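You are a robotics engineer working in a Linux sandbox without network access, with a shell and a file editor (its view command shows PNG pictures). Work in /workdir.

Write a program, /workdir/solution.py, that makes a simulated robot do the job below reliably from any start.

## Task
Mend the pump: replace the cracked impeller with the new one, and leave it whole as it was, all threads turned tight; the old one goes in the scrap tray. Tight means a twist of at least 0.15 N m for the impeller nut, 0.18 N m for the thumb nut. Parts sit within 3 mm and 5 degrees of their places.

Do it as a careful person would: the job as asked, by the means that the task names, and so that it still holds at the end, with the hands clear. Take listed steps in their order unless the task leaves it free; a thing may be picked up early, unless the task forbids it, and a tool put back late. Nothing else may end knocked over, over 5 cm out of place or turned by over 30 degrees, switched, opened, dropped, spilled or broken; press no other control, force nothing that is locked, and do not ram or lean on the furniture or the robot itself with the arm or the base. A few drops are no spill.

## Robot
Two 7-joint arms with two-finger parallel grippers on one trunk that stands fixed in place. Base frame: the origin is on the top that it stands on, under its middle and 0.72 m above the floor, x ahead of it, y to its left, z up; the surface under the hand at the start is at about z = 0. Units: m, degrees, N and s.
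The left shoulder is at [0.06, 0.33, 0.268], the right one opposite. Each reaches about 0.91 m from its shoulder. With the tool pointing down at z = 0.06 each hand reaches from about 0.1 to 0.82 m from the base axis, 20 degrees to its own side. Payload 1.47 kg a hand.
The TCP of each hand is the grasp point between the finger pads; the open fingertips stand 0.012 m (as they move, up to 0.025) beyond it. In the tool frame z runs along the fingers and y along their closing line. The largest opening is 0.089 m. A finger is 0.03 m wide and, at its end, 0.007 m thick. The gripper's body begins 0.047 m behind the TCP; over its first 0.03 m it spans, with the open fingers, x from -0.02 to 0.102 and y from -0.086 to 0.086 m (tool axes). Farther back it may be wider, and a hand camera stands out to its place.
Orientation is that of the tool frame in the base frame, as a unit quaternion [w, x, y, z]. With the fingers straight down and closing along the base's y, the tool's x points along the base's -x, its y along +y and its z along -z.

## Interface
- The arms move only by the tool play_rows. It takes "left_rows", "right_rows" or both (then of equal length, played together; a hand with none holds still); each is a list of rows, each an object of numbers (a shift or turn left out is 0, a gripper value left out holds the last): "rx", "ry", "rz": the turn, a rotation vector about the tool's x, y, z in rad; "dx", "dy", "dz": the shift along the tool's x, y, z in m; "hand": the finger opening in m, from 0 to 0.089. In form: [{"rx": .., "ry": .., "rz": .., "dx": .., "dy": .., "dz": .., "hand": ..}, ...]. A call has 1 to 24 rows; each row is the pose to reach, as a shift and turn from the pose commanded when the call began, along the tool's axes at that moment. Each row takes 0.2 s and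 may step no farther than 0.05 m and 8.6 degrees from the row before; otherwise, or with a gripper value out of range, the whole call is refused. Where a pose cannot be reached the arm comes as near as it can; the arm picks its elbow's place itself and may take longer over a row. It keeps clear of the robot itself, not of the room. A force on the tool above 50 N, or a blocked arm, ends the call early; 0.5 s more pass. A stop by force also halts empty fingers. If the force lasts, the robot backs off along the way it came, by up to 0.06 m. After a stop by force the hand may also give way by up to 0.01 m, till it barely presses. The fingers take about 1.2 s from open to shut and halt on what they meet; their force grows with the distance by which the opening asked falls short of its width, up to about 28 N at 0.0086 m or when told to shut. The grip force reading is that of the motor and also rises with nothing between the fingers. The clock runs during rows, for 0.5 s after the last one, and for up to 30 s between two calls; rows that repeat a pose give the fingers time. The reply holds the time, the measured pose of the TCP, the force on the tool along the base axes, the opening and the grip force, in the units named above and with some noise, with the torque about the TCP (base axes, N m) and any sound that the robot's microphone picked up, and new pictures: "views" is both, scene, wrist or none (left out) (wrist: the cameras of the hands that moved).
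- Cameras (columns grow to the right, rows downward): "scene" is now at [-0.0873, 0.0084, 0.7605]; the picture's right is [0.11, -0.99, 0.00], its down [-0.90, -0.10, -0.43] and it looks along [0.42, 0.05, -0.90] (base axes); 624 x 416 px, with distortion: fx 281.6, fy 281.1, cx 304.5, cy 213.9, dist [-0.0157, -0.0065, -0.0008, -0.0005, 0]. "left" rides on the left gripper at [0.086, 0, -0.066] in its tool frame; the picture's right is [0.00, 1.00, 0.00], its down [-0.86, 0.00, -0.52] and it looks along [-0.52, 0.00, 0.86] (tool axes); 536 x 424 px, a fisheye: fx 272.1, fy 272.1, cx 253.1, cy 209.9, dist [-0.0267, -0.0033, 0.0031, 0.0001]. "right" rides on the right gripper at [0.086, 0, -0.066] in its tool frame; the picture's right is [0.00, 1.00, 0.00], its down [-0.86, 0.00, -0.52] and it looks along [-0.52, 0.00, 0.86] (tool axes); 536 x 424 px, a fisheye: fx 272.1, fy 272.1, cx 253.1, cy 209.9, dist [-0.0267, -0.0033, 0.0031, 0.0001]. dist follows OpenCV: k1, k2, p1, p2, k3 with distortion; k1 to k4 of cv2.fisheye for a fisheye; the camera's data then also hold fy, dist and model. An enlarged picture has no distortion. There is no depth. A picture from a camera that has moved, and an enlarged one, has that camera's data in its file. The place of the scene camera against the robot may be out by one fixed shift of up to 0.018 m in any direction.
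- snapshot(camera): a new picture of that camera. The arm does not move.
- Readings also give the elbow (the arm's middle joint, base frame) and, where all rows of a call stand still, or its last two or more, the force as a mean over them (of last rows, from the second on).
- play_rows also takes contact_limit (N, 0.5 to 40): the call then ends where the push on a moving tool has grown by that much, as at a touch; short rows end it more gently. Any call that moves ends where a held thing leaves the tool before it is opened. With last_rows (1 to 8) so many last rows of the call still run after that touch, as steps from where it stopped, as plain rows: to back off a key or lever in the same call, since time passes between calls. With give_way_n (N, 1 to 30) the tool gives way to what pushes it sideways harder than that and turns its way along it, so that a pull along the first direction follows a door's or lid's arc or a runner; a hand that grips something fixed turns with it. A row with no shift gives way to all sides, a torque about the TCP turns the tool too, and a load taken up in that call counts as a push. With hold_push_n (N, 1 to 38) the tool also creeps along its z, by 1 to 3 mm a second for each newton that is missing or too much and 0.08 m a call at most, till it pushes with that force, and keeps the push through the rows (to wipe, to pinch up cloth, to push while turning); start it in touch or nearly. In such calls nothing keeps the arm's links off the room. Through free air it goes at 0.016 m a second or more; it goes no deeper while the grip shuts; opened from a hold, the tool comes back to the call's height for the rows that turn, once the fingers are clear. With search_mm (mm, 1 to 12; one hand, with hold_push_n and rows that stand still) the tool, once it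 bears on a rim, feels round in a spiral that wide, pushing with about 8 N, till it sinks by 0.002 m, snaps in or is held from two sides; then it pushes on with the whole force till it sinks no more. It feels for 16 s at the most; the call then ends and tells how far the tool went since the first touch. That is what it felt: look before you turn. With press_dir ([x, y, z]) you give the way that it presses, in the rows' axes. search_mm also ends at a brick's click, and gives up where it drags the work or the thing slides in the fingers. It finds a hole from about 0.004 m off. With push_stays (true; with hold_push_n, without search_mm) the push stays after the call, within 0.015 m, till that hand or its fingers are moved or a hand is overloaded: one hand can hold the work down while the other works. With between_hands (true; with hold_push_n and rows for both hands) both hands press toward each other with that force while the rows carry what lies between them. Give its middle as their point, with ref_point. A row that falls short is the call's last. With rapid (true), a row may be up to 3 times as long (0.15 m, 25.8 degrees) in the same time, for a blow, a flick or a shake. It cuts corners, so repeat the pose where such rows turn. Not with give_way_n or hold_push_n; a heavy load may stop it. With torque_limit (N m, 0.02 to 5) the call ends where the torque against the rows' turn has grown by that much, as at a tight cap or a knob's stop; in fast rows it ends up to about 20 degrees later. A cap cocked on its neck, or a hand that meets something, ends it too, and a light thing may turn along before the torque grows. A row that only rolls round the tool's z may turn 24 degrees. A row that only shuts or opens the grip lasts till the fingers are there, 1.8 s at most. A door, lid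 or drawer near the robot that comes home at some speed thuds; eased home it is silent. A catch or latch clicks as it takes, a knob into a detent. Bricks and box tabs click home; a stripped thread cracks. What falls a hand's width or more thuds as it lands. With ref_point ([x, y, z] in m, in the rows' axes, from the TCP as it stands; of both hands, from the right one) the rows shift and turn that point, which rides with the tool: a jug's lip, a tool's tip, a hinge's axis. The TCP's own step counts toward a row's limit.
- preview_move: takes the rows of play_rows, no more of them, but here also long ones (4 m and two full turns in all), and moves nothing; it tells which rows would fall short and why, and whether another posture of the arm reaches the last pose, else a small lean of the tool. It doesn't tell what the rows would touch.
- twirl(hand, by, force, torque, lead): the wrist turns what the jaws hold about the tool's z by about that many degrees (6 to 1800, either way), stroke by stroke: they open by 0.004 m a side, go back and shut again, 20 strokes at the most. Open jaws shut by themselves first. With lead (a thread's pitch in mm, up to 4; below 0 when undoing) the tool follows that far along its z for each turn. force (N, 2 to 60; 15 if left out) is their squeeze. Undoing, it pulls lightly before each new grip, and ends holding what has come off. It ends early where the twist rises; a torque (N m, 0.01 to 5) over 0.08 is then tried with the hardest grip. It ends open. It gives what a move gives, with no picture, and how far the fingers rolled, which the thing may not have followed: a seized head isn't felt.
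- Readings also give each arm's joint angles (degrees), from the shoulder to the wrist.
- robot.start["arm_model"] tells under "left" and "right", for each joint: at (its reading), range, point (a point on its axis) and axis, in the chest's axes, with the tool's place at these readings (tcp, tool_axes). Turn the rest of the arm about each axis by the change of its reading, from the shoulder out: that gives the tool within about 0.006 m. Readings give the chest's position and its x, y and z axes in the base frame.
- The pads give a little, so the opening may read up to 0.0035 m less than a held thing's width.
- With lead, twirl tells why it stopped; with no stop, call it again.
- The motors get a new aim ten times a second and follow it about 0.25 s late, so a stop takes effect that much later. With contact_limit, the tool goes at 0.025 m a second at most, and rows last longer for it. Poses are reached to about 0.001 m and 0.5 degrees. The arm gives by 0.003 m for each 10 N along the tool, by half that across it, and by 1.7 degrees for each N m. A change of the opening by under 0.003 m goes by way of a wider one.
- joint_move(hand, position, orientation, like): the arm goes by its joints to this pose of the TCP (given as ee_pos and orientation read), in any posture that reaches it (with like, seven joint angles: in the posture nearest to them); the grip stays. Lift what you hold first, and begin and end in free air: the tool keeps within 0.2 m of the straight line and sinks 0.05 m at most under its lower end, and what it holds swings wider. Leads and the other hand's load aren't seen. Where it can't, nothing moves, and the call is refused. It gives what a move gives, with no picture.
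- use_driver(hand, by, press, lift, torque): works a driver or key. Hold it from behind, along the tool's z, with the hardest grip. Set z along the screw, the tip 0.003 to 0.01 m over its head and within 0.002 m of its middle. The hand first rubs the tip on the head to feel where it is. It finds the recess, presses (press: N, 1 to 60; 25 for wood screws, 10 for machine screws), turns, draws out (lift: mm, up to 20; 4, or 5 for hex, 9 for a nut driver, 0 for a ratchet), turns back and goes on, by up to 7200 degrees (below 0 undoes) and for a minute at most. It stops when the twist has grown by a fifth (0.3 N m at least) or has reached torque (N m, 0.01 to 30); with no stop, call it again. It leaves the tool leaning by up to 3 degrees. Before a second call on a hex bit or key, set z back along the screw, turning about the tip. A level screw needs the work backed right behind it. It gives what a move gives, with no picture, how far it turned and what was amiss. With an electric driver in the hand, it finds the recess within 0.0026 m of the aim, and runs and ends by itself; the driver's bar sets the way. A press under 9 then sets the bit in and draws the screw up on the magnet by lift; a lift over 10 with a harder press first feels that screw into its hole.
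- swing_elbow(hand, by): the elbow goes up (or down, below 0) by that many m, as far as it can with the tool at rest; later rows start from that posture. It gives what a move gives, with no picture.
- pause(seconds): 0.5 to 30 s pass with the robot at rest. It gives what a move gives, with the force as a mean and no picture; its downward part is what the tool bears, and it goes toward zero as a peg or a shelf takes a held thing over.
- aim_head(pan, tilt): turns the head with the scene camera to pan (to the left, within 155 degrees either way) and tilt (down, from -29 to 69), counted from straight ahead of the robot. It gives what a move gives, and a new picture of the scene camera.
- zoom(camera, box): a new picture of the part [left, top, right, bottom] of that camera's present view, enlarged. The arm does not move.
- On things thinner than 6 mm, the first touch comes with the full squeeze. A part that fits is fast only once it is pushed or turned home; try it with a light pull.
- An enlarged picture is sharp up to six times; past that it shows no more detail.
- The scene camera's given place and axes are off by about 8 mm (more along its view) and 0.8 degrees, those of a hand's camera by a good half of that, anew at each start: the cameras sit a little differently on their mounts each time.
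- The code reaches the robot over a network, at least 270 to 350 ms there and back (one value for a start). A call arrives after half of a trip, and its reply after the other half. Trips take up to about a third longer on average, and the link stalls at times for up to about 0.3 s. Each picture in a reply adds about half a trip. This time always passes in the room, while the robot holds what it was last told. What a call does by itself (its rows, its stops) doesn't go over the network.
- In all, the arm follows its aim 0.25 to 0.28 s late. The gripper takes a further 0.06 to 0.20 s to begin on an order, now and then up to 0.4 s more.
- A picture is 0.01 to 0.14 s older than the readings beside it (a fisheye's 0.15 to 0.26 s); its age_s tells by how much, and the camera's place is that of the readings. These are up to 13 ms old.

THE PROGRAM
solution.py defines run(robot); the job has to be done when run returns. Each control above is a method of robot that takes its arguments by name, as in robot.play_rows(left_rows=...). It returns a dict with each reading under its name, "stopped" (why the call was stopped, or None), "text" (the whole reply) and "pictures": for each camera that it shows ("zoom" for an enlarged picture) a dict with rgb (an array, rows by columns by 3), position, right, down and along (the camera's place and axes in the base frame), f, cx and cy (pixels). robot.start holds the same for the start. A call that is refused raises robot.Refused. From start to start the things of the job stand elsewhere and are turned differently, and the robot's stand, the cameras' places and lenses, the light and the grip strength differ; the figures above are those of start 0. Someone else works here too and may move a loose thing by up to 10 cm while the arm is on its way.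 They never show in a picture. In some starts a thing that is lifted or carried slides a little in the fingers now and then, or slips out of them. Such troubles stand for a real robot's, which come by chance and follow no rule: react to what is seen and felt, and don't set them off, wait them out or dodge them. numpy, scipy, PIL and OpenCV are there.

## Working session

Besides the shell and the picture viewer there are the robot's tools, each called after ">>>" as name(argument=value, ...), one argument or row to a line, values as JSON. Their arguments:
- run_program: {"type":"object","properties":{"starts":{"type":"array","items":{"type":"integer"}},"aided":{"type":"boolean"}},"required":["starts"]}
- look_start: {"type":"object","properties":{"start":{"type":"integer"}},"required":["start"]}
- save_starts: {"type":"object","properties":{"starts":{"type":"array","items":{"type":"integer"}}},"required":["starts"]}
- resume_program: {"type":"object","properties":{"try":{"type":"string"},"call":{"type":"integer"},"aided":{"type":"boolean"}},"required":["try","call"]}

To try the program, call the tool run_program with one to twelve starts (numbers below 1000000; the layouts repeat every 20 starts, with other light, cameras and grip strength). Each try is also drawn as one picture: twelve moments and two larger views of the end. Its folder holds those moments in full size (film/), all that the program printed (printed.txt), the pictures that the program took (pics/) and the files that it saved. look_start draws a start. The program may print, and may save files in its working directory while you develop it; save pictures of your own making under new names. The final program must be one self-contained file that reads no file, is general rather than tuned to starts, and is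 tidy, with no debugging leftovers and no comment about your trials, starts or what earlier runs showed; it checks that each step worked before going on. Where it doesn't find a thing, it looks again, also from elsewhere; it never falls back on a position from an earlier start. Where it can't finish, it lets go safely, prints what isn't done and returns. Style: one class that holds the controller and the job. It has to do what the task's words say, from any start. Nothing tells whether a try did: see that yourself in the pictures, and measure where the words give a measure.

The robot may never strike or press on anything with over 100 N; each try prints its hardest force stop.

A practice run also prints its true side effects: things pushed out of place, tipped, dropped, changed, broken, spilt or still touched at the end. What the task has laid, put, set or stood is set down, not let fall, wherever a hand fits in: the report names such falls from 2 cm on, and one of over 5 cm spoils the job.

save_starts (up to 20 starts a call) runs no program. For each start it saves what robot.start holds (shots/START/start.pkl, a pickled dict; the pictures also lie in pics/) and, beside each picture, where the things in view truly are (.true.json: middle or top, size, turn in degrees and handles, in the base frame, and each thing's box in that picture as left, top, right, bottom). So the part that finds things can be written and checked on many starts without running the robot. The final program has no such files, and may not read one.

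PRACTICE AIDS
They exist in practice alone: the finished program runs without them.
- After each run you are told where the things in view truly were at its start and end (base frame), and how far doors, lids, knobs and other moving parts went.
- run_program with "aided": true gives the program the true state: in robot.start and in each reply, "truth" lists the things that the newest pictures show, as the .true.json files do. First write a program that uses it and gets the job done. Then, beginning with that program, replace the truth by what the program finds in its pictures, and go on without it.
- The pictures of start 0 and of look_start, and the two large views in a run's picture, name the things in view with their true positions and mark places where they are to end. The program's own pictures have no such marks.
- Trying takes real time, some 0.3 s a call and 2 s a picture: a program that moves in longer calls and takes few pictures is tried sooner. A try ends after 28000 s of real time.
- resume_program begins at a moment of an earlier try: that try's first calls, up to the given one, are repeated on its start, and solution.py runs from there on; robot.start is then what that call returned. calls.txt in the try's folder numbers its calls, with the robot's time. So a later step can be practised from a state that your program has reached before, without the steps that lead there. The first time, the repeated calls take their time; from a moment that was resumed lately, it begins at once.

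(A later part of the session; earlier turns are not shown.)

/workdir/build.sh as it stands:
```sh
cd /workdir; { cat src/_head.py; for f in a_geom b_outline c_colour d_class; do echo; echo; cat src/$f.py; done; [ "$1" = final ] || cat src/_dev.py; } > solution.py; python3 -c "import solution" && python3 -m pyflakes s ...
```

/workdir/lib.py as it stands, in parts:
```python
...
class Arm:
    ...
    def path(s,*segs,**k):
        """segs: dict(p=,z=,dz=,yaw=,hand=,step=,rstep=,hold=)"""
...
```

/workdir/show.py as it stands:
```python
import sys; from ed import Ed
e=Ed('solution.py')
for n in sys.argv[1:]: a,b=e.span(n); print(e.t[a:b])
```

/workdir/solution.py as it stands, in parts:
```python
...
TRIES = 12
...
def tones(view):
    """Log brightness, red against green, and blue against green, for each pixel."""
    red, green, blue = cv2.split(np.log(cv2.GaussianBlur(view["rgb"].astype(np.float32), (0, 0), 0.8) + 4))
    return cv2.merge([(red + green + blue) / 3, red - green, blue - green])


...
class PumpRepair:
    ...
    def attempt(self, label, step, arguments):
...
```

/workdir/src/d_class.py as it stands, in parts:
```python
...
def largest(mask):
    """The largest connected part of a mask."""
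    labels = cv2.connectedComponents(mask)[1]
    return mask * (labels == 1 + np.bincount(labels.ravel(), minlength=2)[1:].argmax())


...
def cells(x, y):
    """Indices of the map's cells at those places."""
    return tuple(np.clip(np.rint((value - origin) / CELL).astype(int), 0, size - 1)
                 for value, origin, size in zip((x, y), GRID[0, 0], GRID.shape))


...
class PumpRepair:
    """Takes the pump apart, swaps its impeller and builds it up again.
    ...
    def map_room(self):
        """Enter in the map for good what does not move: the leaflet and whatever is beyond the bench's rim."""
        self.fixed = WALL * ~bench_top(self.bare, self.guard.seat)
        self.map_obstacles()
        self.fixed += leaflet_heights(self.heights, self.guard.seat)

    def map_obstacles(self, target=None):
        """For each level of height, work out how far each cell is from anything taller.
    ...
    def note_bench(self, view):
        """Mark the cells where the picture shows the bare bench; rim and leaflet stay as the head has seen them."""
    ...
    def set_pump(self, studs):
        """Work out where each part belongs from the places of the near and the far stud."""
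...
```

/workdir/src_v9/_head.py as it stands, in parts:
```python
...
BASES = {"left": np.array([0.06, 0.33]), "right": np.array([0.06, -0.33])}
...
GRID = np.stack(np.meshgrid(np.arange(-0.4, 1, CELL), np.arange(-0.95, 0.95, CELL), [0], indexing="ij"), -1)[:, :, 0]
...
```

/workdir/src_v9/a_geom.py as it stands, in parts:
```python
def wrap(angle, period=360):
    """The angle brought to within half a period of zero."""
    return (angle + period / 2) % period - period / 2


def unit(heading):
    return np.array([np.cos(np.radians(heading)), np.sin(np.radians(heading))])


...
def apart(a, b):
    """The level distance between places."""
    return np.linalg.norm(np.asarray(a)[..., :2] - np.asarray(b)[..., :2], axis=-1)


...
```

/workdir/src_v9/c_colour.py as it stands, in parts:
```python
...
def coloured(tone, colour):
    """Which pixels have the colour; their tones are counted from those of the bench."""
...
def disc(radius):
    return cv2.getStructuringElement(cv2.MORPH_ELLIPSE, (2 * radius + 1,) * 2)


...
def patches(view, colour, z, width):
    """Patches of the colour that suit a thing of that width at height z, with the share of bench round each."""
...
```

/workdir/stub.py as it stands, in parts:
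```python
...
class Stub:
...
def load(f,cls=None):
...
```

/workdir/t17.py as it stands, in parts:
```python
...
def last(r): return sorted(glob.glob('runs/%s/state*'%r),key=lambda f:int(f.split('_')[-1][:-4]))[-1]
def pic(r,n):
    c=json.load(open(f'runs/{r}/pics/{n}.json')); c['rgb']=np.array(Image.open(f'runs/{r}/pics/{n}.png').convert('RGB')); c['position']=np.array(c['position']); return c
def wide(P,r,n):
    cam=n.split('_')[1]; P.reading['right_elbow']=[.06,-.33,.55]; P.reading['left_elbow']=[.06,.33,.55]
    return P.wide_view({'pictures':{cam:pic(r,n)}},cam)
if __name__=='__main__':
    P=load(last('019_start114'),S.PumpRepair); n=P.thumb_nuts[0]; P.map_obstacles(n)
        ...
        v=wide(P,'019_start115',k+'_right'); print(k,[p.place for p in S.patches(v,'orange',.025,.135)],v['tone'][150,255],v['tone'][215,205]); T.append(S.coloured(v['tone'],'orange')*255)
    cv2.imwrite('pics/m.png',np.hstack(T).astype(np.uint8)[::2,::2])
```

```bash
cd /workdir && cat > t30.py <<'E'
# rebuild the first map from a run's pictures: args run pumpx pumpy heading
from t17 import *
import os
def build(r,px,py,hd,hand=True):
    P=S.PumpRepair(Stub()); ks=sorted(os.path.basename(f)[:-4] for f in glob.glob('runs/%s/pics/0[0-4]*.png'%r) if '/000_' not in f and 'zoom' not in f)
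    sc=[k for k in ks if 'scene' in k][:3]; hv=[k for k in ks if 'scene' not in k][:3]
    P.views=[P.note_bench(wide(P,r,k)) for k in sc]
    st=[s for s in map(S.pump_in,P.views) if s is not None][-1]; mid=st.mean(0)
    P.helper,P.worker=sorted(S.BASES,key=lambda h:S.apart(mid,S.BASES[h])); P.hand=P.worker
    studs=np.array([px,py])+np.outer([1,-1],.063*S.unit(hd)); P.set_pump(studs[np.argsort(S.apart(studs,S.BASES[P.worker]))])
    P.bare[:]=False
    for v in P.views: v['position']=v['position']+[*(studs.mean(0)-mid),0]; P.note_bench(v)
    P.map_room()
    if hand: P.views=[P.note_bench(wide(P,r,k)) for k in hv]+P.views
    P.map_obstacles(); return P
def img(P):
    P.map_obstacles(); H=np.minimum(P.heights,.33)
    im=cv2.applyColorMap((H/.33*255).astype(np.uint8)[::-1,::-1],2); im[P.bare[::-1,::-1]]=im[P.bare[::-1,::-1]]*.7+70; return im
if __name__=='__main__':
    P=build(sys.argv[1],*map(float,sys.argv[2:]))
    for v in P.views: print(v['camera'],[(p.place.round(3).tolist(),round(float(p.on_bench),2),P.fixed[S.cells(*p.place[:2])]) for p in S.patches(v,'orange',.025,.135)])
    T=[cv2.resize(img(P),(624,416),interpolation=0)]
    for v in P.views[3:]:
        im=v['rgb'][...,::-1].copy(); m=S.coloured(cv2.GaussianBlur(v['tone'],(0,0),1),'bench'); im[m]=im[m]*.6+[0,100,0]; T.append(im)
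    cv2.imwrite('pics/m.png',np.vstack([np.hstack(T[:2]),np.hstack(T[2:4])]))
E
python3 t30.py 029_start507 .205 .148 -135
```

```text
right [([0.489, 0.39, 0.025], 1.0, np.float64(0.0))]
right []
right [([0.468, 0.377, 0.025], 0.77, np.float64(0.0))]
scene []
scene [([0.476, 0.392, 0.025], 0.88, np.float64(0.0))]
scene [([0.481, 0.401, 0.025], 0.9, np.float64(0.0))]
```

View /workdir/pics/m.png

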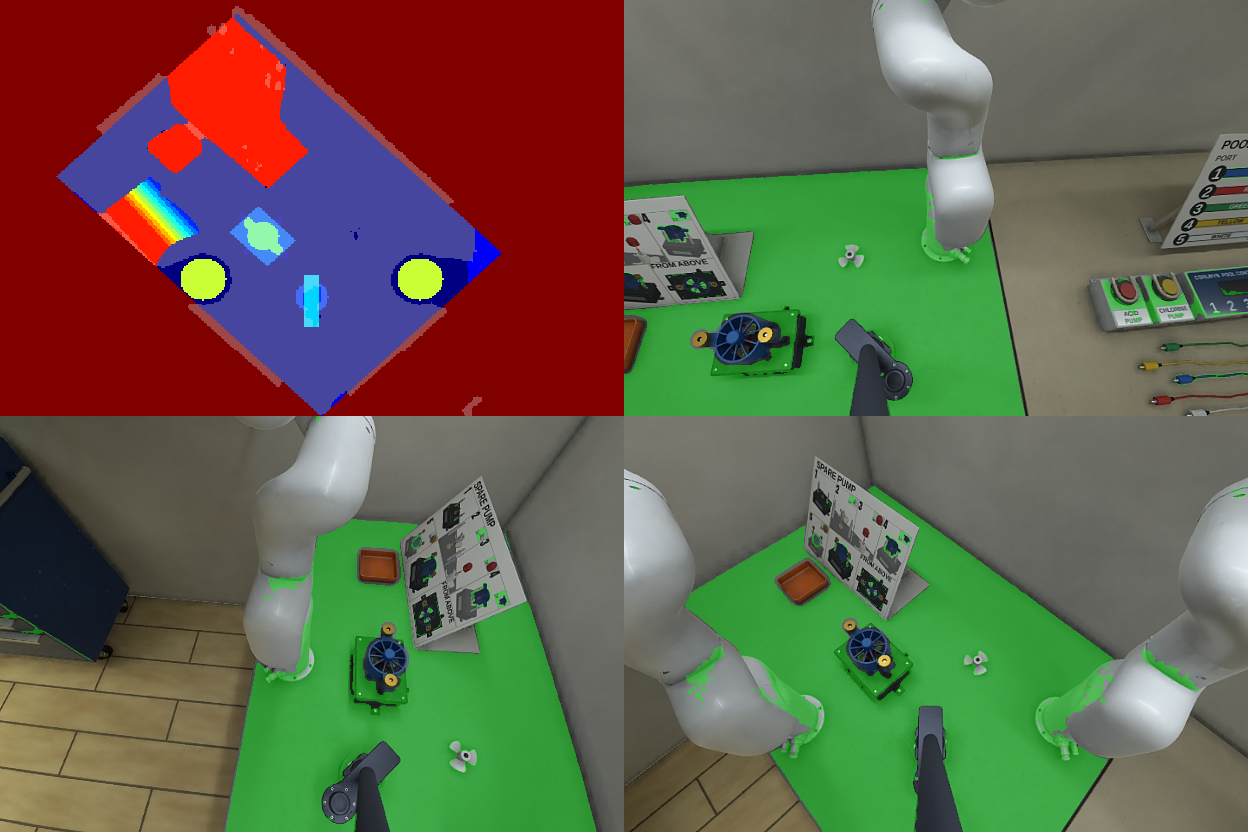

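```bash
cd /workdir && python3 show.py raise_arms use ready_pose back_off swing_to pick_up centre; cat > src/_exp4.py <<'E'

class Exp(Dev):
    def run(self):
        ok = self.attempt('find the pump', self.survey, ())
        ok = ok and self.attempt('measure the pump', self.calibrate, ())
        pickle.dump([{k: v for k, v in w.items() if k != 'tone'} | {'ref': (tones(w) - w['tone'])[0, 0]} for w in self.views], open('views.pkl', 'wb'))
        ok = ok and self.attempt('find the new impeller', self.visit, (self.new,))
        global TRIES; TRIES = 1
        ok = ok and self.attempt('find the tray', self.visit, (self.tray,))
        self.attempt('end', lambda: None, ())
        print('OK' if ok else 'FAILED', self.hand, self.tray.pose * 1000 if ok else '')
Dev = Exp
E
bash build.sh; cat src/_exp4.py >> solution.py; python3 -c "import solution"
```

```text
    def raise_arms(self):
        """Stand both arms upright, out of each other's way and of the head's view."""
        if self.hand and self.hand not in self.raised:
            self.travel(self.ready_pose())
        for hand in sorted(set(BASES) - self.raised, key=lambda h: abs(self.reading[h + "_ee_pos"][1])):
            inward = -50 * np.sign(BASES[hand][1])
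            stopped = self.joint_move(hand, [*(BASES[hand] + 0.28 * unit(inward)), 0.985],
                                      tool_frame(inward, 90), [inward, 0, 0, 10, 0, 80, 0])
            if stopped:
                raise RuntimeError(stopped)
            self.raised.add(hand)

    def use(self, hand):
        """Work with this arm from now on, with the other one raised."""
        if hand != self.hand:
            self.raise_arms()
            self.hand = hand
        if hand in self.raised:
            self.swing_to(self.ready_pose())

    def ready_pose(self):
        inward = -50 * np.sign(self.base[1])
        return np.array([*(self.base + 0.38 * unit(inward)), 0.42, inward])

    def back_off(self, least=0):
        """Let go of what is still on the pump, rise clear of whatever is under the hand, and point the tool down."""
        if self.hand is None or self.hand in self.raised:
            return
        self.map_obstacles()
        z = max(self.aim[2] + least, 0.16 if self.tilt else 0)
        pose = straightened(np.array([*self.aim[:2], z - 0.012, self.yaw]), self.tilt)
        z = self.free_height(pose, 0) + 0.012
        self.lift(round(z - self.aim[2], 4), grip=OPEN if not self.held and self.gap < 0.037 else None, pace=0.018)
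        self.move([*(pose[:2] - self.aim[:2]), 0], tilt=-self.tilt)

    def swing_to(self, pose):
        outward = self.wrist_yaw(pose)
        upper, fore = link_angles(apart(pose, self.base), pose[2]) - LINK_BENDS
        stopped = self.joint_move(self.hand, pose[:3], tool_frame(pose[3]),
                                  [outward, upper, 0, fore - upper, 0, 180 - fore, outward - pose[3]])
        self.raised.discard(self.hand)
        self.aim, self.yaw = np.array(pose[:3]), pose[3]
        if stopped:
            self.note_stop()
        self.check_hold(stopped)
        if stopped:
            raise RuntimeError(stopped)

    def pick_up(self, part, hand):
        """Get the part into this hand; where only the other hand gets at it, that one passes it by way of the bench."""
        for _ in range(2):
            self.lay_down(shared=self.hand != hand)
            if part.where in ON_PUMP:
                self.take_off(part, hand)
            else:
                self.visit(part, hand)
                self.grasp(part)
                self.take(part)
            if self.hand == hand:
                return
        raise RuntimeError(f"the {hand} hand cannot get at the {part.name}")

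    def centre(self, place):
        """Bring the TCP over the place by its readings."""
        for _ in range(3):
            miss = place - self.tcp[:2]
            if np.linalg.norm(miss) < 0.0008:
                break
            self.move([*(0.6 * miss), 0])

1676 solution.py
```

>>> run_program(
  starts=[507,527,547,512,513,514,515,516,517,518,519,520],
)

```text
start 507: the program ran to its end; ended at 150 s after 74 calls; force stops 0; side effects: none; picture: runs/030_start507/film.png
truly, at the start (base frame, m): new impeller middle [0.22, -0.13, 0.015], turned -46.0 degrees; impeller guard middle [0.205, 0.148, 0.117], turned -135.0 degrees; impeller nut middle [0.205, 0.148, 0.12], turned -135.0 degrees; thumb nut middle [0.25, 0.193, 0.149], turned -135.0 degrees; thumb nut middle [0.161, 0.104, 0.149], turned -135.0 degrees; cracked impeller middle [0.203, 0.147, 0.095], turned -135.0 degrees; pump scrap top [0.484, 0.407, 0.004], turned -135.0 degrees; scrap tray middle [0.484, 0.407, 0.015], turned -135.0 degrees; leaflet middle [0.564, 0.222, 0.133], turned -133.0 degrees
truly, at the end (base frame, m): new impeller middle [0.22, -0.13, 0.015], turned -46.0 degrees; impeller guard middle [0.205, 0.148, 0.117], turned -135.0 degrees; impeller nut middle [0.205, 0.148, 0.12], turned -135.0 degrees; thumb nut middle [0.25, 0.193, 0.149], turned -135.0 degrees; thumb nut middle [0.161, 0.104, 0.149], turned -135.0 degrees; cracked impeller middle [0.203, 0.147, 0.095], turned -135.0 degrees; pump scrap top [0.484, 0.407, 0.004], turned -135.0 degrees; leaflet middle [0.564, 0.222, 0.133], turned -133.0 degrees; scrap tray middle [0.484, 0.407, 0.015], turned -135.0 degrees
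FAILED left  troubles 1

start 527: the program ran to its end; ended at 69 s after 37 calls; force stops 0; side effects: none; picture: runs/030_start527/film.png
truly, at the start (base frame, m): new impeller middle [0.22, -0.13, 0.015], turned -46.0 degrees; impeller guard middle [0.205, 0.148, 0.117], turned -135.0 degrees; impeller nut middle [0.205, 0.148, 0.12], turned -135.0 degrees; thumb nut middle [0.25, 0.193, 0.149], turned -135.0 degrees; thumb nut middle [0.161, 0.104, 0.149], turned -135.0 degrees; cracked impeller middle [0.203, 0.147, 0.095], turned -135.0 degrees; pump scrap top [0.484, 0.407, 0.004], turned -135.0 degrees; leaflet middle [0.564, 0.222, 0.133], turned -133.0 degrees; scrap tray middle [0.484, 0.407, 0.015], turned -135.0 degrees
truly, at the end (base frame, m): new impeller middle [0.22, -0.13, 0.015], turned -46.0 degrees; impeller guard middle [0.205, 0.148, 0.117], turned -135.0 degrees; impeller nut middle [0.205, 0.148, 0.12], turned -135.0 degrees; thumb nut middle [0.25, 0.193, 0.149], turned -135.0 degrees; thumb nut middle [0.161, 0.104, 0.149], turned -135.0 degrees; cracked impeller middle [0.203, 0.147, 0.095], turned -135.0 degrees; pump scrap top [0.484, 0.407, 0.004], turned -135.0 degrees; scrap tray middle [0.484, 0.407, 0.015], turned -135.0 degrees; leaflet middle [0.564, 0.222, 0.133], turned -133.0 degrees
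OK left [484.6 411.8   0.    0. ] troubles 0

start 547: the program ran to its end; ended at 65 s after 37 calls; force stops 0; side effects: none; picture: runs/030_start547/film.png
truly, at the start (base frame, m): new impeller middle [0.22, -0.13, 0.015], turned -46.0 degrees; impeller guard middle [0.205, 0.148, 0.117], turned -135.0 degrees; impeller nut middle [0.205, 0.148, 0.12], turned -135.0 degrees; thumb nut middle [0.25, 0.193, 0.149], turned -135.0 degrees; thumb nut middle [0.161, 0.104, 0.149], turned -135.0 degrees; cracked impeller middle [0.203, 0.147, 0.095], turned -135.0 degrees; pump scrap top [0.484, 0.407, 0.004], turned -135.0 degrees; leaflet middle [0.564, 0.222, 0.133], turned -133.0 degrees; scrap tray middle [0.484, 0.407, 0.015], turned -135.0 degrees
truly, at the end (base frame, m): new impeller middle [0.22, -0.13, 0.015], turned -46.0 degrees; impeller guard middle [0.205, 0.148, 0.117], turned -135.0 degrees; impeller nut middle [0.205, 0.148, 0.12], turned -135.0 degrees; thumb nut middle [0.25, 0.193, 0.149], turned -135.0 degrees; thumb nut middle [0.161, 0.104, 0.149], turned -135.0 degrees; cracked impeller middle [0.203, 0.147, 0.095], turned -135.0 degrees; pump scrap top [0.484, 0.407, 0.004], turned -135.0 degrees; scrap tray middle [0.484, 0.407, 0.015], turned -135.0 degrees; leaflet middle [0.564, 0.222, 0.133], turned -133.0 degrees
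OK left [483.6 413.9   0.    0. ] troubles 0

start 512: the program ran to its end; ended at 68 s after 36 calls; force stops 0; side effects: none; picture: runs/030_start512/film.png
truly, at the start (base frame, m): new impeller middle [0.244, -0.166, 0.015], turned -138.0 degrees; impeller guard middle [0.24, 0.113, 0.117], turned -135.0 degrees; impeller nut middle [0.24, 0.113, 0.12], turned -135.0 degrees; thumb nut middle [0.285, 0.158, 0.149], turned -135.0 degrees; thumb nut middle [0.196, 0.069, 0.149], turned -135.0 degrees; cracked impeller middle [0.239, 0.111, 0.095], turned -135.0 degrees; pump scrap top [0.52, 0.371, 0.004], turned -135.0 degrees; leaflet middle [0.638, 0.122, 0.133], turned -149.0 degrees
truly, at the end (base frame, m): new impeller middle [0.244, -0.166, 0.015], turned -138.0 degrees; impeller guard middle [0.24, 0.113, 0.117], turned -135.0 degrees; impeller nut middle [0.24, 0.113, 0.12], turned -135.0 degrees; thumb nut middle [0.285, 0.158, 0.149], turned -135.0 degrees; thumb nut middle [0.196, 0.069, 0.149], turned -135.0 degrees; cracked impeller middle [0.239, 0.111, 0.095], turned -135.0 degrees; pump scrap top [0.52, 0.371, 0.004], turned -135.0 degrees; scrap tray middle [0.52, 0.371, 0.015], turned -135.0 degrees; leaflet middle [0.638, 0.122, 0.133], turned -149.0 degrees
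OK left [522.6 370.2   0.    0. ] troubles 0

start 513: the program ran to its end; ended at 74 s after 40 calls; force stops 0; side effects: none; picture: runs/030_start513/film.png
truly, at the start (base frame, m): new impeller middle [0.177, -0.036, 0.015], turned -21.0 degrees; impeller guard middle [0.19, 0.15, 0.117], turned -90.0 degrees; impeller nut middle [0.19, 0.15, 0.12], turned -90.0 degrees; thumb nut middle [0.19, 0.213, 0.149], turned -90.0 degrees; thumb nut middle [0.19, 0.087, 0.149], turned -90.0 degrees; cracked impeller middle [0.19, 0.147, 0.095], turned -90.0 degrees; pump scrap top [0.205, 0.53, 0.004], turned -90.0 degrees; leaflet middle [0.471, 0.455, 0.133], turned -75.0 degrees; scrap tray middle [0.205, 0.53, 0.015], turned -90.0 degrees
truly, at the end (base frame, m): new impeller middle [0.177, -0.036, 0.015], turned -21.0 degrees; impeller guard middle [0.19, 0.15, 0.117], turned -90.0 degrees; impeller nut middle [0.19, 0.15, 0.12], turned -90.0 degrees; thumb nut middle [0.19, 0.213, 0.149], turned -90.0 degrees; thumb nut middle [0.19, 0.087, 0.149], turned -90.0 degrees; cracked impeller middle [0.19, 0.147, 0.095], turned -90.0 degrees; pump scrap top [0.205, 0.53, 0.004], turned -90.0 degrees; scrap tray middle [0.205, 0.53, 0.015], turned -90.0 degrees; leaflet middle [0.471, 0.455, 0.133], turned -75.0 degrees
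OK left [195.5 535.5   0.    0. ] troubles 0

start 514: the program ran to its end; ended at 74 s after 39 calls; force stops 0; side effects: none; picture: runs/030_start514/film.png
truly, at the start (base frame, m): new impeller middle [0.023, -0.112, 0.015], turned -54.0 degrees; impeller guard middle [0.17, 0.042, 0.117], turned -135.0 degrees; impeller nut middle [0.17, 0.042, 0.12], turned -135.0 degrees; thumb nut middle [0.214, 0.087, 0.149], turned -135.0 degrees; thumb nut middle [0.125, -0.002, 0.149], turned -135.0 degrees; cracked impeller middle [0.168, 0.041, 0.095], turned -135.0 degrees; pump scrap top [0.449, 0.301, 0.004], turned -135.0 degrees; leaflet middle [0.616, 0.093, 0.133], turned -141.0 degrees
truly, at the end (base frame, m): new impeller middle [0.023, -0.112, 0.015], turned -54.0 degrees; impeller guard middle [0.17, 0.042, 0.117], turned -135.0 degrees; impeller nut middle [0.17, 0.042, 0.12], turned -135.0 degrees; thumb nut middle [0.214, 0.087, 0.149], turned -135.0 degrees; thumb nut middle [0.125, -0.002, 0.149], turned -135.0 degrees; cracked impeller middle [0.168, 0.041, 0.095], turned -135.0 degrees; pump scrap top [0.449, 0.301, 0.004], turned -135.0 degrees; scrap tray middle [0.449, 0.301, 0.015], turned -135.0 degrees; leaflet middle [0.616, 0.093, 0.133], turned -141.0 degrees
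OK left [447.7 302.    0.    0. ] troubles 0

start 515: the program ran to its end; ended at 66 s after 38 calls; force stops 0; side effects: none; picture: runs/030_start515/film.png
truly, at the start (base frame, m): new impeller middle [0.121, -0.04, 0.015], turned 117.0 degrees; impeller guard middle [0.219, -0.205, 0.117], turned 135.0 degrees; impeller nut middle [0.219, -0.205, 0.12], turned 135.0 degrees; thumb nut middle [0.264, -0.25, 0.149], turned 135.0 degrees; thumb nut middle [0.175, -0.161, 0.149], turned 135.0 degrees; cracked impeller middle [0.217, -0.203, 0.095], turned 135.0 degrees; pump scrap top [0.477, -0.484, 0.004], turned 135.0 degrees; leaflet middle [0.223, -0.627, 0.133], turned 131.0 degrees; scrap tray middle [0.477, -0.484, 0.015], turned 135.0 degrees
truly, at the end (base frame, m): new impeller middle [0.121, -0.04, 0.015], turned 117.0 degrees; impeller guard middle [0.219, -0.205, 0.117], turned 135.0 degrees; impeller nut middle [0.219, -0.205, 0.12], turned 135.0 degrees; thumb nut middle [0.264, -0.25, 0.149], turned 135.0 degrees; thumb nut middle [0.175, -0.161, 0.149], turned 135.0 degrees; cracked impeller middle [0.217, -0.203, 0.095], turned 135.0 degrees; pump scrap top [0.477, -0.484, 0.004], turned 135.0 degrees; scrap tray middle [0.477, -0.484, 0.015], turned 135.0 degrees; leaflet middle [0.223, -0.627, 0.133], turned 131.0 degrees
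OK right [ 476.8 -483.5    0.     0. ] troubles 0

start 516: the program ran to its end; ended at 66 s after 34 calls; force stops 0; side effects: none; picture: runs/030_start516/film.png
truly, at the start (base frame, m): new impeller middle [0.27, 0.284, 0.015], turned 9.0 degrees; impeller guard middle [0.17, 0.113, 0.117], turned -135.0 degrees; impeller nut middle [0.17, 0.113, 0.12], turned -135.0 degrees; thumb nut middle [0.214, 0.158, 0.149], turned -135.0 degrees; thumb nut middle [0.125, 0.069, 0.149], turned -135.0 degrees; cracked impeller middle [0.168, 0.111, 0.095], turned -135.0 degrees; pump scrap top [0.449, 0.371, 0.004], turned -135.0 degrees; leaflet middle [0.488, 0.09, 0.133], turned -148.0 degrees; scrap tray middle [0.449, 0.371, 0.015], turned -135.0 degrees
truly, at the end (base frame, m): new impeller middle [0.27, 0.284, 0.015], turned 9.0 degrees; impeller guard middle [0.17, 0.113, 0.117], turned -135.0 degrees; impeller nut middle [0.17, 0.113, 0.12], turned -135.0 degrees; thumb nut middle [0.214, 0.158, 0.149], turned -135.0 degrees; thumb nut middle [0.125, 0.069, 0.149], turned -135.0 degrees; cracked impeller middle [0.168, 0.111, 0.095], turned -135.0 degrees; pump scrap top [0.449, 0.371, 0.004], turned -135.0 degrees; scrap tray middle [0.449, 0.371, 0.015], turned -135.0 degrees; leaflet middle [0.488, 0.09, 0.133], turned -148.0 degrees
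OK left [449.7 371.2   0.    0. ] troubles 0

start 517: the program ran to its end; ended at 64 s after 34 calls; force stops 0; side effects: none; picture: runs/030_start517/film.png
truly, at the start (base frame, m): new impeller middle [0.11, -0.111, 0.015], turned 57.0 degrees; impeller guard middle [0.134, 0.078, 0.117], turned -135.0 degrees; impeller nut middle [0.134, 0.078, 0.12], turned -135.0 degrees; thumb nut middle [0.179, 0.122, 0.149], turned -135.0 degrees; thumb nut middle [0.09, 0.033, 0.149], turned -135.0 degrees; cracked impeller middle [0.133, 0.076, 0.095], turned -135.0 degrees; pump scrap top [0.414, 0.336, 0.004], turned -135.0 degrees; scrap tray middle [0.414, 0.336, 0.015], turned -135.0 degrees; leaflet middle [0.572, 0.17, 0.133], turned -143.0 degrees
truly, at the end (base frame, m): new impeller middle [0.11, -0.111, 0.015], turned 57.0 degrees; impeller guard middle [0.134, 0.078, 0.117], turned -135.0 degrees; thumb nut middle [0.179, 0.122, 0.149], turned -135.0 degrees; thumb nut middle [0.09, 0.033, 0.149], turned -135.0 degrees; cracked impeller middle [0.133, 0.076, 0.095], turned -135.0 degrees; pump scrap top [0.414, 0.336, 0.004], turned -135.0 degrees; scrap tray middle [0.414, 0.336, 0.015], turned -135.0 degrees; leaflet middle [0.572, 0.17, 0.133], turned -143.0 degrees
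OK left [416.2 338.    0.    0. ] troubles 0

start 518: the program ran to its end; ended at 74 s after 40 calls; force stops 0; side effects: none; picture: runs/030_start518/film.png
truly, at the start (base frame, m): new impeller middle [0.105, -0.037, 0.015], turned -141.0 degrees; impeller guard middle [0.17, 0.113, 0.117], turned -135.0 degrees; impeller nut middle [0.17, 0.113, 0.12], turned -135.0 degrees; thumb nut middle [0.214, 0.158, 0.149], turned -135.0 degrees; thumb nut middle [0.125, 0.069, 0.149], turned -135.0 degrees; cracked impeller middle [0.168, 0.111, 0.095], turned -135.0 degrees; pump scrap top [0.449, 0.371, 0.004], turned -135.0 degrees; leaflet middle [0.518, 0.034, 0.133], turned -140.0 degrees; scrap tray middle [0.449, 0.371, 0.015], turned -135.0 degrees
truly, at the end (base frame, m): new impeller middle [0.105, -0.037, 0.015], turned -141.0 degrees; impeller guard middle [0.17, 0.113, 0.117], turned -135.0 degrees; thumb nut middle [0.214, 0.158, 0.149], turned -135.0 degrees; thumb nut middle [0.125, 0.069, 0.149], turned -135.0 degrees; cracked impeller middle [0.168, 0.111, 0.095], turned -135.0 degrees; pump scrap top [0.449, 0.371, 0.004], turned -135.0 degrees; scrap tray middle [0.449, 0.371, 0.015], turned -135.0 degrees; leaflet middle [0.518, 0.034, 0.133], turned -140.0 degrees
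OK left [450.8 372.    0.    0. ] troubles 0

start 519: the program ran to its end; ended at 65 s after 37 calls; force stops 0; side effects: none; picture: runs/030_start519/film.png
truly, at the start (base frame, m): new impeller middle [0.229, -0.014, 0.015], turned -152.0 degrees; impeller guard middle [0.24, 0.2, 0.117], turned -90.0 degrees; impeller nut middle [0.24, 0.2, 0.12], turned -90.0 degrees; thumb nut middle [0.24, 0.263, 0.149], turned -90.0 degrees; thumb nut middle [0.24, 0.137, 0.149], turned -90.0 degrees; cracked impeller middle [0.24, 0.197, 0.095], turned -90.0 degrees; pump scrap top [0.255, 0.58, 0.004], turned -90.0 degrees; leaflet middle [0.503, 0.447, 0.133], turned -110.0 degrees
truly, at the end (base frame, m): new impeller middle [0.229, -0.014, 0.015], turned -152.0 degrees; impeller guard middle [0.24, 0.2, 0.117], turned -90.0 degrees; impeller nut middle [0.24, 0.2, 0.12], turned -90.0 degrees; thumb nut middle [0.24, 0.263, 0.149], turned -90.0 degrees; thumb nut middle [0.24, 0.137, 0.149], turned -90.0 degrees; cracked impeller middle [0.24, 0.197, 0.095], turned -90.0 degrees; pump scrap top [0.255, 0.58, 0.004], turned -90.0 degrees; scrap tray middle [0.255, 0.58, 0.015], turned -90.0 degrees; leaflet middle [0.503, 0.447, 0.133], turned -110.0 degrees
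OK left [257.3 583.    0.    0. ] troubles 0

start 520: the program ran to its end; ended at 74 s after 38 calls; force stops 0; side effects: none; picture: runs/030_start520/film.png
truly, at the start (base frame, m): new impeller middle [0.121, -0.054, 0.015], turned 145.0 degrees; impeller guard middle [0.17, 0.113, 0.117], turned -135.0 degrees; impeller nut middle [0.17, 0.113, 0.12], turned -135.0 degrees; thumb nut middle [0.214, 0.158, 0.149], turned -135.0 degrees; thumb nut middle [0.125, 0.069, 0.149], turned -135.0 degrees; cracked impeller middle [0.168, 0.111, 0.095], turned -135.0 degrees; pump scrap top [0.449, 0.371, 0.004], turned -135.0 degrees; leaflet middle [0.497, 0.053, 0.133], turned -139.0 degrees; scrap tray middle [0.449, 0.371, 0.015], turned -135.0 degrees
truly, at the end (base frame, m): new impeller middle [0.121, -0.054, 0.015], turned 145.0 degrees; impeller guard middle [0.17, 0.113, 0.117], turned -135.0 degrees; impeller nut middle [0.17, 0.113, 0.12], turned -135.0 degrees; thumb nut middle [0.214, 0.158, 0.149], turned -135.0 degrees; thumb nut middle [0.125, 0.069, 0.149], turned -135.0 degrees; cracked impeller middle [0.168, 0.111, 0.095], turned -135.0 degrees; pump scrap top [0.449, 0.371, 0.004], turned -135.0 degrees; scrap tray middle [0.449, 0.371, 0.015], turned -135.0 degrees; leaflet middle [0.497, 0.053, 0.133], turned -139.0 degrees
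OK left [446.1 373.5   0.    0. ] troubles 0
```

```bash
cd /workdir && cat > t31.py <<'E'
# first maps from views.pkl
from t17 import *
from t30 import img
def views(r):
    V=pickle.load(open('runs/%s/views.pkl'%r,'rb'))
    for v in V: v['tone']=S.tones(v)-v['ref']
    return V
def first(r):
    Q=load(last(r),S.PumpRepair); V=views(r); P=S.PumpRepair(Stub()); P.hand=P.worker=Q.worker; P.helper=Q.helper
    P.set_pump(np.array([n.seat[:2] for n in Q.thumb_nuts]))
    for v in V:
        if v['camera']=='scene': P.note_bench(v)
    return P,Q,V
if __name__=='__main__':
    T=[]
    for r in sys.argv[1:]:
        P,Q,V=first(r); pump=P.guard.seat
        seen=S.largest(cv2.morphologyEx(P.bare.astype(np.uint8),cv2.MORPH_OPEN,S.disc(2)))>0
        for h in pump[3]+np.arange(0,360,90):
            d=(S.GRID[...,:2]-pump[:2])@S.unit(h); c,e=np.histogram(d[seen],np.arange(0,.8,.01))
            if abs(S.wrap(h-45))<10: print(r,round(h),c)
        P.map_room(); T+=[img(P),img(Q)]
    cv2.imwrite('pics/m.png',np.vstack([np.hstack(T[i:i+2]) for i in range(0,len(T),2)]))
E
python3 t31.py 030_start507 030_start527 030_start547
```

```text
030_start507 45 [245 229 190 213 236 235 232 213 189 215 186 170 175 152 161 162 180 181 180 154 156 169 174 172 171 140 130 152 145 137 125 112  93  82  42  21  14  21  21  21  20  22  14  21  20  21  21  23  14
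  22  22  21  22  20  14  19  17  16  16  12   4   0   0   0   0   0   0   0   0   0   0   0   0   0   0   0   0   0   0]
030_start527 45 [232 228 225 231 228 226 222 222 233 226 182 175 181 198 181 179 192 187 190 195 174 177 180 160 171 159 137 143 134 127 129 110  69  63  43  46  47  39  28  29  19  29  29  28  29  29  21  29  30
  30  31  27  22  28  31  28  29  22  26  30  27  16   3   0   0   0   0   0   0   0   0   0   0   0   0   0   0   0   0]
030_start547 45 [225 217 214 225 214 220 208 211 212 224 173 149 169 159 157 165 154 160 176 159 163 164 145 151 149 132 128 124 102 108  94  49  45  40  37  35  28  20  25  26  24  27  27  18  27  29  28  25  25
  18  27  25  27  28  28  19  25  17  11   1   0   0   0   0   0   0   0   0   0   0   0   0   0   0   0   0   0   0   0]
```

View /workdir/pics/m.png

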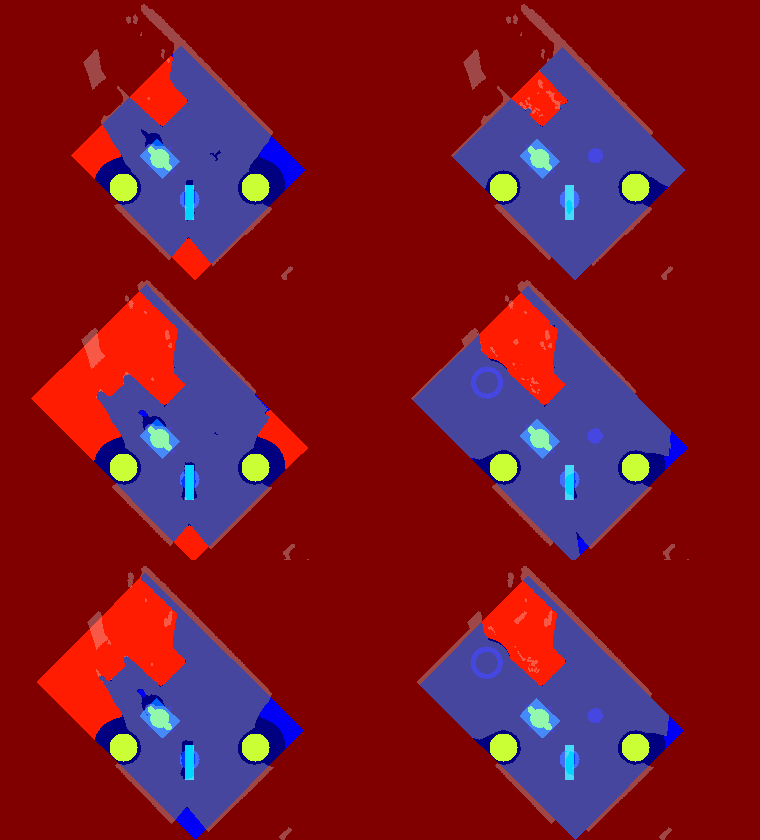

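```bash
cd /workdir && cat > t32.py <<'E'
# collect bare maps from head views of all runs
from t17 import *
import os,re
from multiprocessing import Pool
ARMS=[v for v in pickle.load(open('runs/030_start507/views.pkl','rb')) if v['camera']=='scene'][0]['arms']
def one(r):
    try:
        P=S.PumpRepair(Stub()); ks=sorted(os.path.basename(f)[:-4] for f in glob.glob('runs/%s/pics/00*_scene.png'%r) if '/000_' not in f)[:3]
        if len(ks)<3: return None
        V=[]
        for k in ks:
            v=wide(P,r,k); v['arms']=ARMS; V.append(P.note_bench(v))
        st=[s for s in map(S.pump_in,V) if s is not None][-1]; mid=st.mean(0)
        P.helper,P.worker=sorted(S.BASES,key=lambda h:S.apart(mid,S.BASES[h])); P.set_pump(st[np.argsort(S.apart(st,S.BASES[P.worker]))])
        return r,P.bare,P.guard.seat,ks
    except Exception as e: print(r,e)
if __name__=='__main__':
    rs={}
    for r in sorted(os.listdir('runs')):
        if re.match(r'0(1[5-9]|[23]\d)_start',r): rs[r.split('start')[1]]=r
    with Pool(8) as p: D=[d for d in p.map(one,list(rs.values())) if d]
    pickle.dump(D,open('bares.pkl','wb')); print(len(D))
E
python3 t32.py; cat > t33.py <<'E'
from t17 import *
D=pickle.load(open('bares.pkl','rb'))
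def hist(bare,pump):
    seen=S.largest(cv2.morphologyEx(bare.astype(np.uint8),cv2.MORPH_OPEN,S.disc(2)))>0
    return [np.histogram(((S.GRID[...,:2]-pump[:2])@S.unit(h))[seen],np.arange(0,2,.01))[0] for h in pump[3]+np.arange(0,360,90)]
if __name__=='__main__':
  for r,bare,pump,ks in sorted(D,key=lambda d:int(d[0].split('start')[1])%20):
    a=[];b=[];w=[]
    for c in hist(bare,pump):
        i=np.argmax(c[3:]<np.maximum(.25*c[:-3],5)); a.append(1+i); b.append(1+np.argmax(c[3:]<5)); w.append((c[3:i]/c[:i-3]).min().round(2))
    print(r,int(r.split('start')[1])%20,np.array(a),np.array(b)-a,np.array(w))
E
python3 t33.py
```

```text
114
020_start0 0 [61 31 56 48] [1 1 1 1] [0.47 0.56 0.67 0.6 ]
019_start100 0 [61 32 57 49] [0 0 0 0] [0.54 0.57 0.63 0.57]
027_start20 0 [60 31 57 49] [1 1 0 0] [0.58 0.66 0.64 0.57]
022_start200 0 [60 31 55 48] [0 0 1 0] [0.41 0.52 0.6  0.57]
024_start400 0 [59 31 56 48] [0 0 0 0] [0.39 0.57 0.61 0.56]
028_start420 0 [61 33 56 50] [0 0 0 0] [0.62 0.55 0.53 0.57]
029_start500 0 [60 32 56 49] [0 0 1 0] [0.48 0.52 0.34 0.58]
030_start520 0 [60 32 56 49] [1 0 0 1] [0.5  0.54 0.61 0.57]
020_start1 1 [62 32 56 50] [0 0 1 0] [0.55 0.61 0.7  0.69]
027_start21 1 [61 31 57 49] [1 0 0 0] [0.46 0.47 0.51 0.68]
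022_start201 1 [58 31 55 48] [0 0 0 0] [0.45 0.61 0.64 0.68]
024_start401 1 [61 33 58 49] [1 0 0 0] [0.43 0.53 0.53 0.7 ]
029_start501 1 [60 31 56 48] [0 0 0 1] [0.49 0.49 0.6  0.7 ]
016_start2 2 [60 32 56 48] [0 0 0 1] [0.5  0.54 0.69 0.52]
019_start102 2 [60 31 56 48] [1 0 0 0] [0.48 0.59 0.63 0.58]
027_start22 2 [59 31 56 49] [1 0 0 0] [0.57 0.49 0.67 0.56]
023_start302 2 [60 32 56 49] [0 0 0 0] [0.49 0.6  0.64 0.52]
024_start402 2 [59 31 55 48] [0 0 1 0] [0.4  0.54 0.54 0.49]
029_start502 2 [58 31 55 48] [1 0 1 1] [0.43 0.54 0.67 0.54]
020_start3 3 [61 32 56 48] [0 0 1 1] [0.46 0.56 0.49 0.67]
027_start23 3 [62 32 57 50] [1 1 0 0] [0.42 0.69 0.73 0.77]
022_start203 3 [60 31 56 47] [1 1 0 1] [0.45 0.55 0.62 0.74]
024_start403 3 [58 31 54 47] [0 0 0 0] [0.39 0.56 0.57 0.74]
029_start503 3 [59 31 56 48] [0 0 0 0] [0.35 0.61 0.56 0.61]
020_start4 4 [61 31 57 50] [0 1 0 0] [0.51 0.73 0.74 0.58]
023_start304 4 [60 31 55 47] [0 0 1 1] [0.36 0.61 0.5  0.48]
024_start404 4 [59 31 55 49] [0 0 1 0] [0.38 0.72 0.71 0.51]
029_start504 4 [61 32 57 50] [1 0 0 1] [0.42 0.46 0.6  0.5 ]
016_start5 5 [59 31 55 48] [0 0 0 0] [0.56 0.66 0.68 0.82]
019_start105 5 [60 31 56 48] [1 0 0 0] [0.57 0.47 0.57 0.71]
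027_start25 5 [59 31 55 48] [0 0 0 0] [0.48 0.58 0.59 0.78]
023_start305 5 [59 31 55 47] [0 0 0 1] [0.55 0.57 0.63 0.72]
024_start405 5 [60 31 56 48] [0 1 0 1] [0.44 0.45 0.52 0.65]
029_start505 5 [59 31 55 48] [0 1 0 0] [0.43 0.54 0.59 0.76]
020_start6 6 [59 32 57 48] [1 0 0 1] [0.52 0.47 0.67 0.62]
019_start106 6 [60 31 56 49] [0 1 1 1] [0.44 0.52 0.69 0.63]
022_start206 6 [60 31 56 49] [0 1 0 0] [0.38 0.64 0.61 0.63]
024_start406 6 [59 31 56 48] [1 1 0 0] [0.5  0.47 0.61 0.62]
028_start426 6 [60 32 55 49] [0 0 0 1] [0.34 0.4  0.45 0.61]
029_start506 6 [61 32 56 49] [1 0 0 1] [0.41 0.66 0.74 0.66]
017_start7 7 [60 31 55 49] [0 1 0 0] [0.26 0.58 0.55 0.74]
027_start27 7 [59 31 55 49] [0 0 1 0] [0.4  0.51 0.53 0.72]
023_start307 7 [60 31 56 48] [0 1 0 1] [0.4  0.66 0.74 0.72]
028_start427 7 [33 31 57 49] [27  1  0  1] [0.66 0.68 0.73 0.74]
030_start507 7 [32 31 56 48] [26  1  0  1] [0.49 0.41 0.43 0.56]
030_start527 7 [60 33 56 50] [0 0 0 0] [0.52 0.44 0.52 0.48]
030_start547 7 [58 31 56 47] [0 0 0 1] [0.38 0.62 0.66 0.73]
020_start8 8 [61 31 56 49] [0 1 0 1] [0.35 0.55 0.51 0.56]
027_start28 8 [30 31 56 48] [30  1  0  0] [0.52 0.54 0.58 0.46]
022_start208 8 [62 32 56 50] [0 1 0 0] [0.51 0.66 0.68 0.51]
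024_start408 8 [61 32 57 50] [1 0 0 0] [0.41 0.59 0.65 0.51]
029_start508 8 [60 31 56 50] [1 0 0 1] [0.29 0.54 0.55 0.54]
015_start9 9 [58 31 56 49] [1 1 1 1] [0.44 0.68 0.65 0.54]
019_start109 9 [60 31 56 48] [1 0 1 1] [0.48 0.54 0.51 0.57]
027_start29 9 [62 32 58 49] [1 0 0 1] [0.48 0.71 0.68 0.57]
023_start309 9 [61 31 57 48] [0 1 0 0] [0.42 0.63 0.59 0.56]
024_start409 9 [60 31 56 49] [0 0 0 0] [0.36 0.54 0.57 0.54]
029_start509 9 [60 31 55 49] [0 1 1 0] [0.53 0.42 0.35 0.59]
020_start10 10 [60 32 56 50] [0 1 1 0] [0.26 0.74 0.79 0.81]
027_start30 10 [59 31 55 47] [0 0 1 0] [0.48 0.76 0.78 0.81]
022_start210 10 [59 31 55 47] [1 0 0 1] [0.45 0.86 0.77 0.82]
023_start310 10 [60 32 56 49] [0 0 0 0] [0.36 0.84 0.79 0.8 ]
028_start410 10 [59 31 55 48] [1 1 1 0] [0.37 0.89 0.78 0.8 ]
029_start510 10 [62 33 57 52] [0 1 1 0] [0.38 0.8  0.78 0.81]
020_start11 11 [59 31 55 48] [0 0 0 0] [0.55 0.51 0.69 0.63]
019_start111 11 [58 31 55 48] [0 0 1 1] [0.38 0.52 0.63 0.64]
022_start211 11 [61 32 57 48] [1 0 0 1] [0.52 0.5  0.44 0.53]
024_start311 11 [60 31 56 48] [1 1 0 0] [0.43 0.6  0.61 0.63]
024_start411 11 [60 31 56 48] [1 0 0 0] [0.47 0.59 0.72 0.63]
029_start511 11 [60 32 56 48] [0 0 0 1] [0.46 0.69 0.73 0.65]
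017_start12 12 [60 31 56 49] [1 0 0 0] [0.62 0.61 0.65 0.8 ]
023_start312 12 [58 31 55 46] [0 0 0 1] [0.51 0.53 0.56 0.72]
028_start412 12 [59 32 55 49] [1 0 1 0] [0.38 0.57 0.61 0.79]
030_start512 12 [59 32 56 49] [0 0 1 1] [0.57 0.64 0.72 0.81]
018_start13 13 [60 32 55 48] [0 0 1 0] [0.53 0.82 0.75 0.88]
027_start33 13 [60 31 56 48] [0 1 0 0] [0.61 0.67 0.74 0.85]
022_start213 13 [61 32 56 49] [0 0 1 1] [0.52 0.74 0.76 0.87]
028_start413 13 [59 32 56 49] [1 1 1 0] [0.61 0.82 0.77 0.87]
030_start513 13 [58 31 53 47] [1 0 1 0] [0.58 0.7  0.77 0.86]
020_start14 14 [58 31 56 48] [1 0 0 0] [0.61 0.54 0.71 0.61]
019_start114 14 [60 31 55 48] [0 1 1 1] [0.47 0.42 0.5  0.6 ]
022_start214 14 [60 32 56 49] [0 0 1 0] [0.53 0.49 0.64 0.61]
028_start414 14 [60 31 56 50] [0 1 1 1] [0.71 0.53 0.63 0.61]
030_start514 14 [63 32 56 51] [0 0 1 0] [0.46 0.44 0.59 0.56]
020_start15 15 [59 31 56 48] [1 0 0 0] [0.71 0.91 0.58 0.74]
019_start115 15 [59 32 56 48] [1 0 1 1] [0.67 0.89 0.63 0.73]
027_start35 15 [59 31 56 48] [1 1 0 0] [0.73 0.88 0.47 0.58]
022_start215 15 [59 31 56 48] [1 0 0 0] [0.8  0.9  0.49 0.59]
023_start315 15 [60 31 55 48] [0 0 0 0] [0.8  0.91 0.47 0.56]
028_start415 15 [60 31 56 48] [0 0 0 0] [0.81 0.91 0.43 0.57]
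030_start515 15 [60 32 55 48] [0 1 0 1] [0.72 0.88 0.57 0.72]
015_start16 16 [59 30 55 48] [0 1 0 0] [0.52 0.46 0.6  0.74]
019_start116 16 [60 32 55 50] [0 0 0 0] [0.57 0.57 0.5  0.75]
027_start36 16 [59 31 56 48] [0 0 0 1] [0.54 0.54 0.57 0.73]
022_start216 16 [60 31 56 49] [0 1 0 1] [0.45 0.54 0.57 0.76]
028_start416 16 [59 31 56 49] [0 0 0 0] [0.57 0.59 0.67 0.75]
030_start516 16 [61 32 57 49] [1 1 0 0] [0.51 0.45 0.62 0.73]
020_start17 17 [62 33 59 50] [0 0 0 0] [0.54 0.56 0.64 0.69]
019_start117 17 [60 31 55 49] [0 0 1 0] [0.55 0.5  0.52 0.66]
023_start317 17 [60 31 55 48] [0 0 1 1] [0.58 0.56 0.67 0.71]
028_start417 17 [60 32 56 49] [0 0 1 0] [0.54 0.54 0.45 0.58]
030_start517 17 [59 32 55 49] [0 0 0 0] [0.65 0.6  0.72 0.69]
020_start18 18 [60 32 56 49] [0 0 1 0] [0.52 0.54 0.5  0.61]
019_start118 18 [58 32 55 48] [1 0 0 0] [0.44 0.6  0.55 0.56]
021_start38 18 [59 31 55 48] [0 1 1 0] [0.54 0.5  0.54 0.58]
022_start218 18 [61 33 57 49] [0 1 1 1] [0.6  0.48 0.61 0.59]
023_start318 18 [59 31 55 48] [1 0 0 0] [0.4  0.45 0.58 0.48]
028_start418 18 [58 30 55 48] [1 1 0 0] [0.55 0.47 0.58 0.54]
030_start518 18 [58 31 55 47] [1 0 0 0] [0.56 0.61 0.67 0.58]
018_start19 19 [60 31 55 48] [0 1 1 0] [0.33 0.78 0.77 0.92]
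019_start119 19 [59 32 56 48] [0 0 1 1] [0.42 0.74 0.78 0.94]
023_start319 19 [59 32 55 49] [0 1 1 1] [0.36 0.87 0.79 0.87]
028_start419 19 [59 31 56 48] [0 1 0 0] [0.37 0.8  0.78 0.86]
030_start519 19 [61 32 56 48] [0 0 1 1] [0.28 0.81 0.79 0.92]
```

```bash
cd /workdir && cat > t34.py <<'E'
from t33 import *
import collections
M=collections.defaultdict(list)
for r,bare,pump,ks in D:
    H=hist(bare,pump); i=[np.argmax(c<5) for c in H]
    M[int(r.split('start')[1])%20].append('%d@%d/%d'%(H[0][:i[0]-4].min(),H[0][:i[0]-4].argmin(),max(c[k:].sum() for c,k in zip(H,i))))
for k in sorted(M): print(k,*M[k])
E
python3 t34.py
```

```text
0 48@39/0 45@42/4 44@37/0 40@35/0 39@33/2 50@37/0 34@36/0 44@42/0
1 44@45/1 29@43/4 31@39/1 35@36/2 33@43/0
2 25@42/0 24@45/0 31@42/1 27@41/0 25@44/0 32@44/0
3 35@35/0 40@36/0 34@39/0 31@34/0 34@39/1
4 39@41/3 26@39/0 30@34/0 28@41/0
5 42@37/4 56@44/2 43@43/0 40@43/0 38@39/0 42@42/2
6 40@42/4 29@44/2 28@43/0 32@45/0 19@45/0 27@45/0
7 14@50/2 21@51/0 19@54/0 18@35/0 14@40/4 19@43/2 17@51/0
8 18@39/0 16@38/3 24@43/0 18@42/0 21@38/0
9 50@36/0 29@35/2 33@36/0 42@38/2 34@38/4 28@36/4
10 14@24/0 26@22/1 22@24/1 16@22/0 22@22/0 14@27/3
11 27@46/0 22@39/3 29@42/0 18@39/1 20@46/0 25@46/0
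12 48@37/0 39@41/0 42@35/3 48@40/0
13 32@30/4 42@28/0 39@28/2 40@31/0 42@27/1
14 74@43/3 47@42/0 44@44/2 75@45/0 47@43/4
15 102@57/0 101@56/0 87@57/3 105@41/0 95@41/1 91@56/3 88@56/0
16 36@36/0 38@44/2 42@41/0 54@35/0 50@43/0 41@37/2
17 49@44/3 37@43/0 46@45/0 32@44/0 57@44/0
18 47@35/3 43@40/1 58@37/4 62@38/0 52@34/0 53@35/0 57@40/0
19 18@22/0 24@24/0 16@26/0 16@23/1 10@24/1
```

```bash
cd /workdir && cat > t35.py <<'E'
from t33 import *
out=[];T=[]
for r,bare,pump,ks in D:
    H=hist(bare,pump); ins=np.ones_like(bare)
    for c,h in zip(H,pump[3]+np.arange(0,360,90)): ins&=(S.GRID[...,:2]-pump[:2])@S.unit(h)<np.argmax(c<5)*.01
    n,lab=cv2.connectedComponents(cv2.morphologyEx(bare.astype(np.uint8),cv2.MORPH_OPEN,S.disc(2)))
    o=[int((lab==k).sum()) for k in range(1,n) if ins[lab==k].mean()<.3]; out.append((max(o,default=0),r))
    if r.split('start')[1] in('519','10','510','28','507','506'): T.append(np.dstack([(lab>0)*200,ins*100,bare*100]).astype(np.uint8)[::-1,::-1])
print(sorted(out)[::-1][:15]); cv2.imwrite('pics/m.png',np.vstack([np.hstack(T[:3]),np.hstack(T[3:])]))
E
python3 t35.py
```

```text
[(2357, '020_start10'), (228, '016_start2'), (186, '030_start515'), (106, '029_start511'), (103, '022_start213'), (100, '024_start406'), (98, '027_start23'), (96, '023_start318'), (95, '029_start503'), (92, '023_start310'), (90, '015_start9'), (87, '027_start28'), (87, '023_start312'), (85, '022_start210'), (83, '029_start504')]
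```

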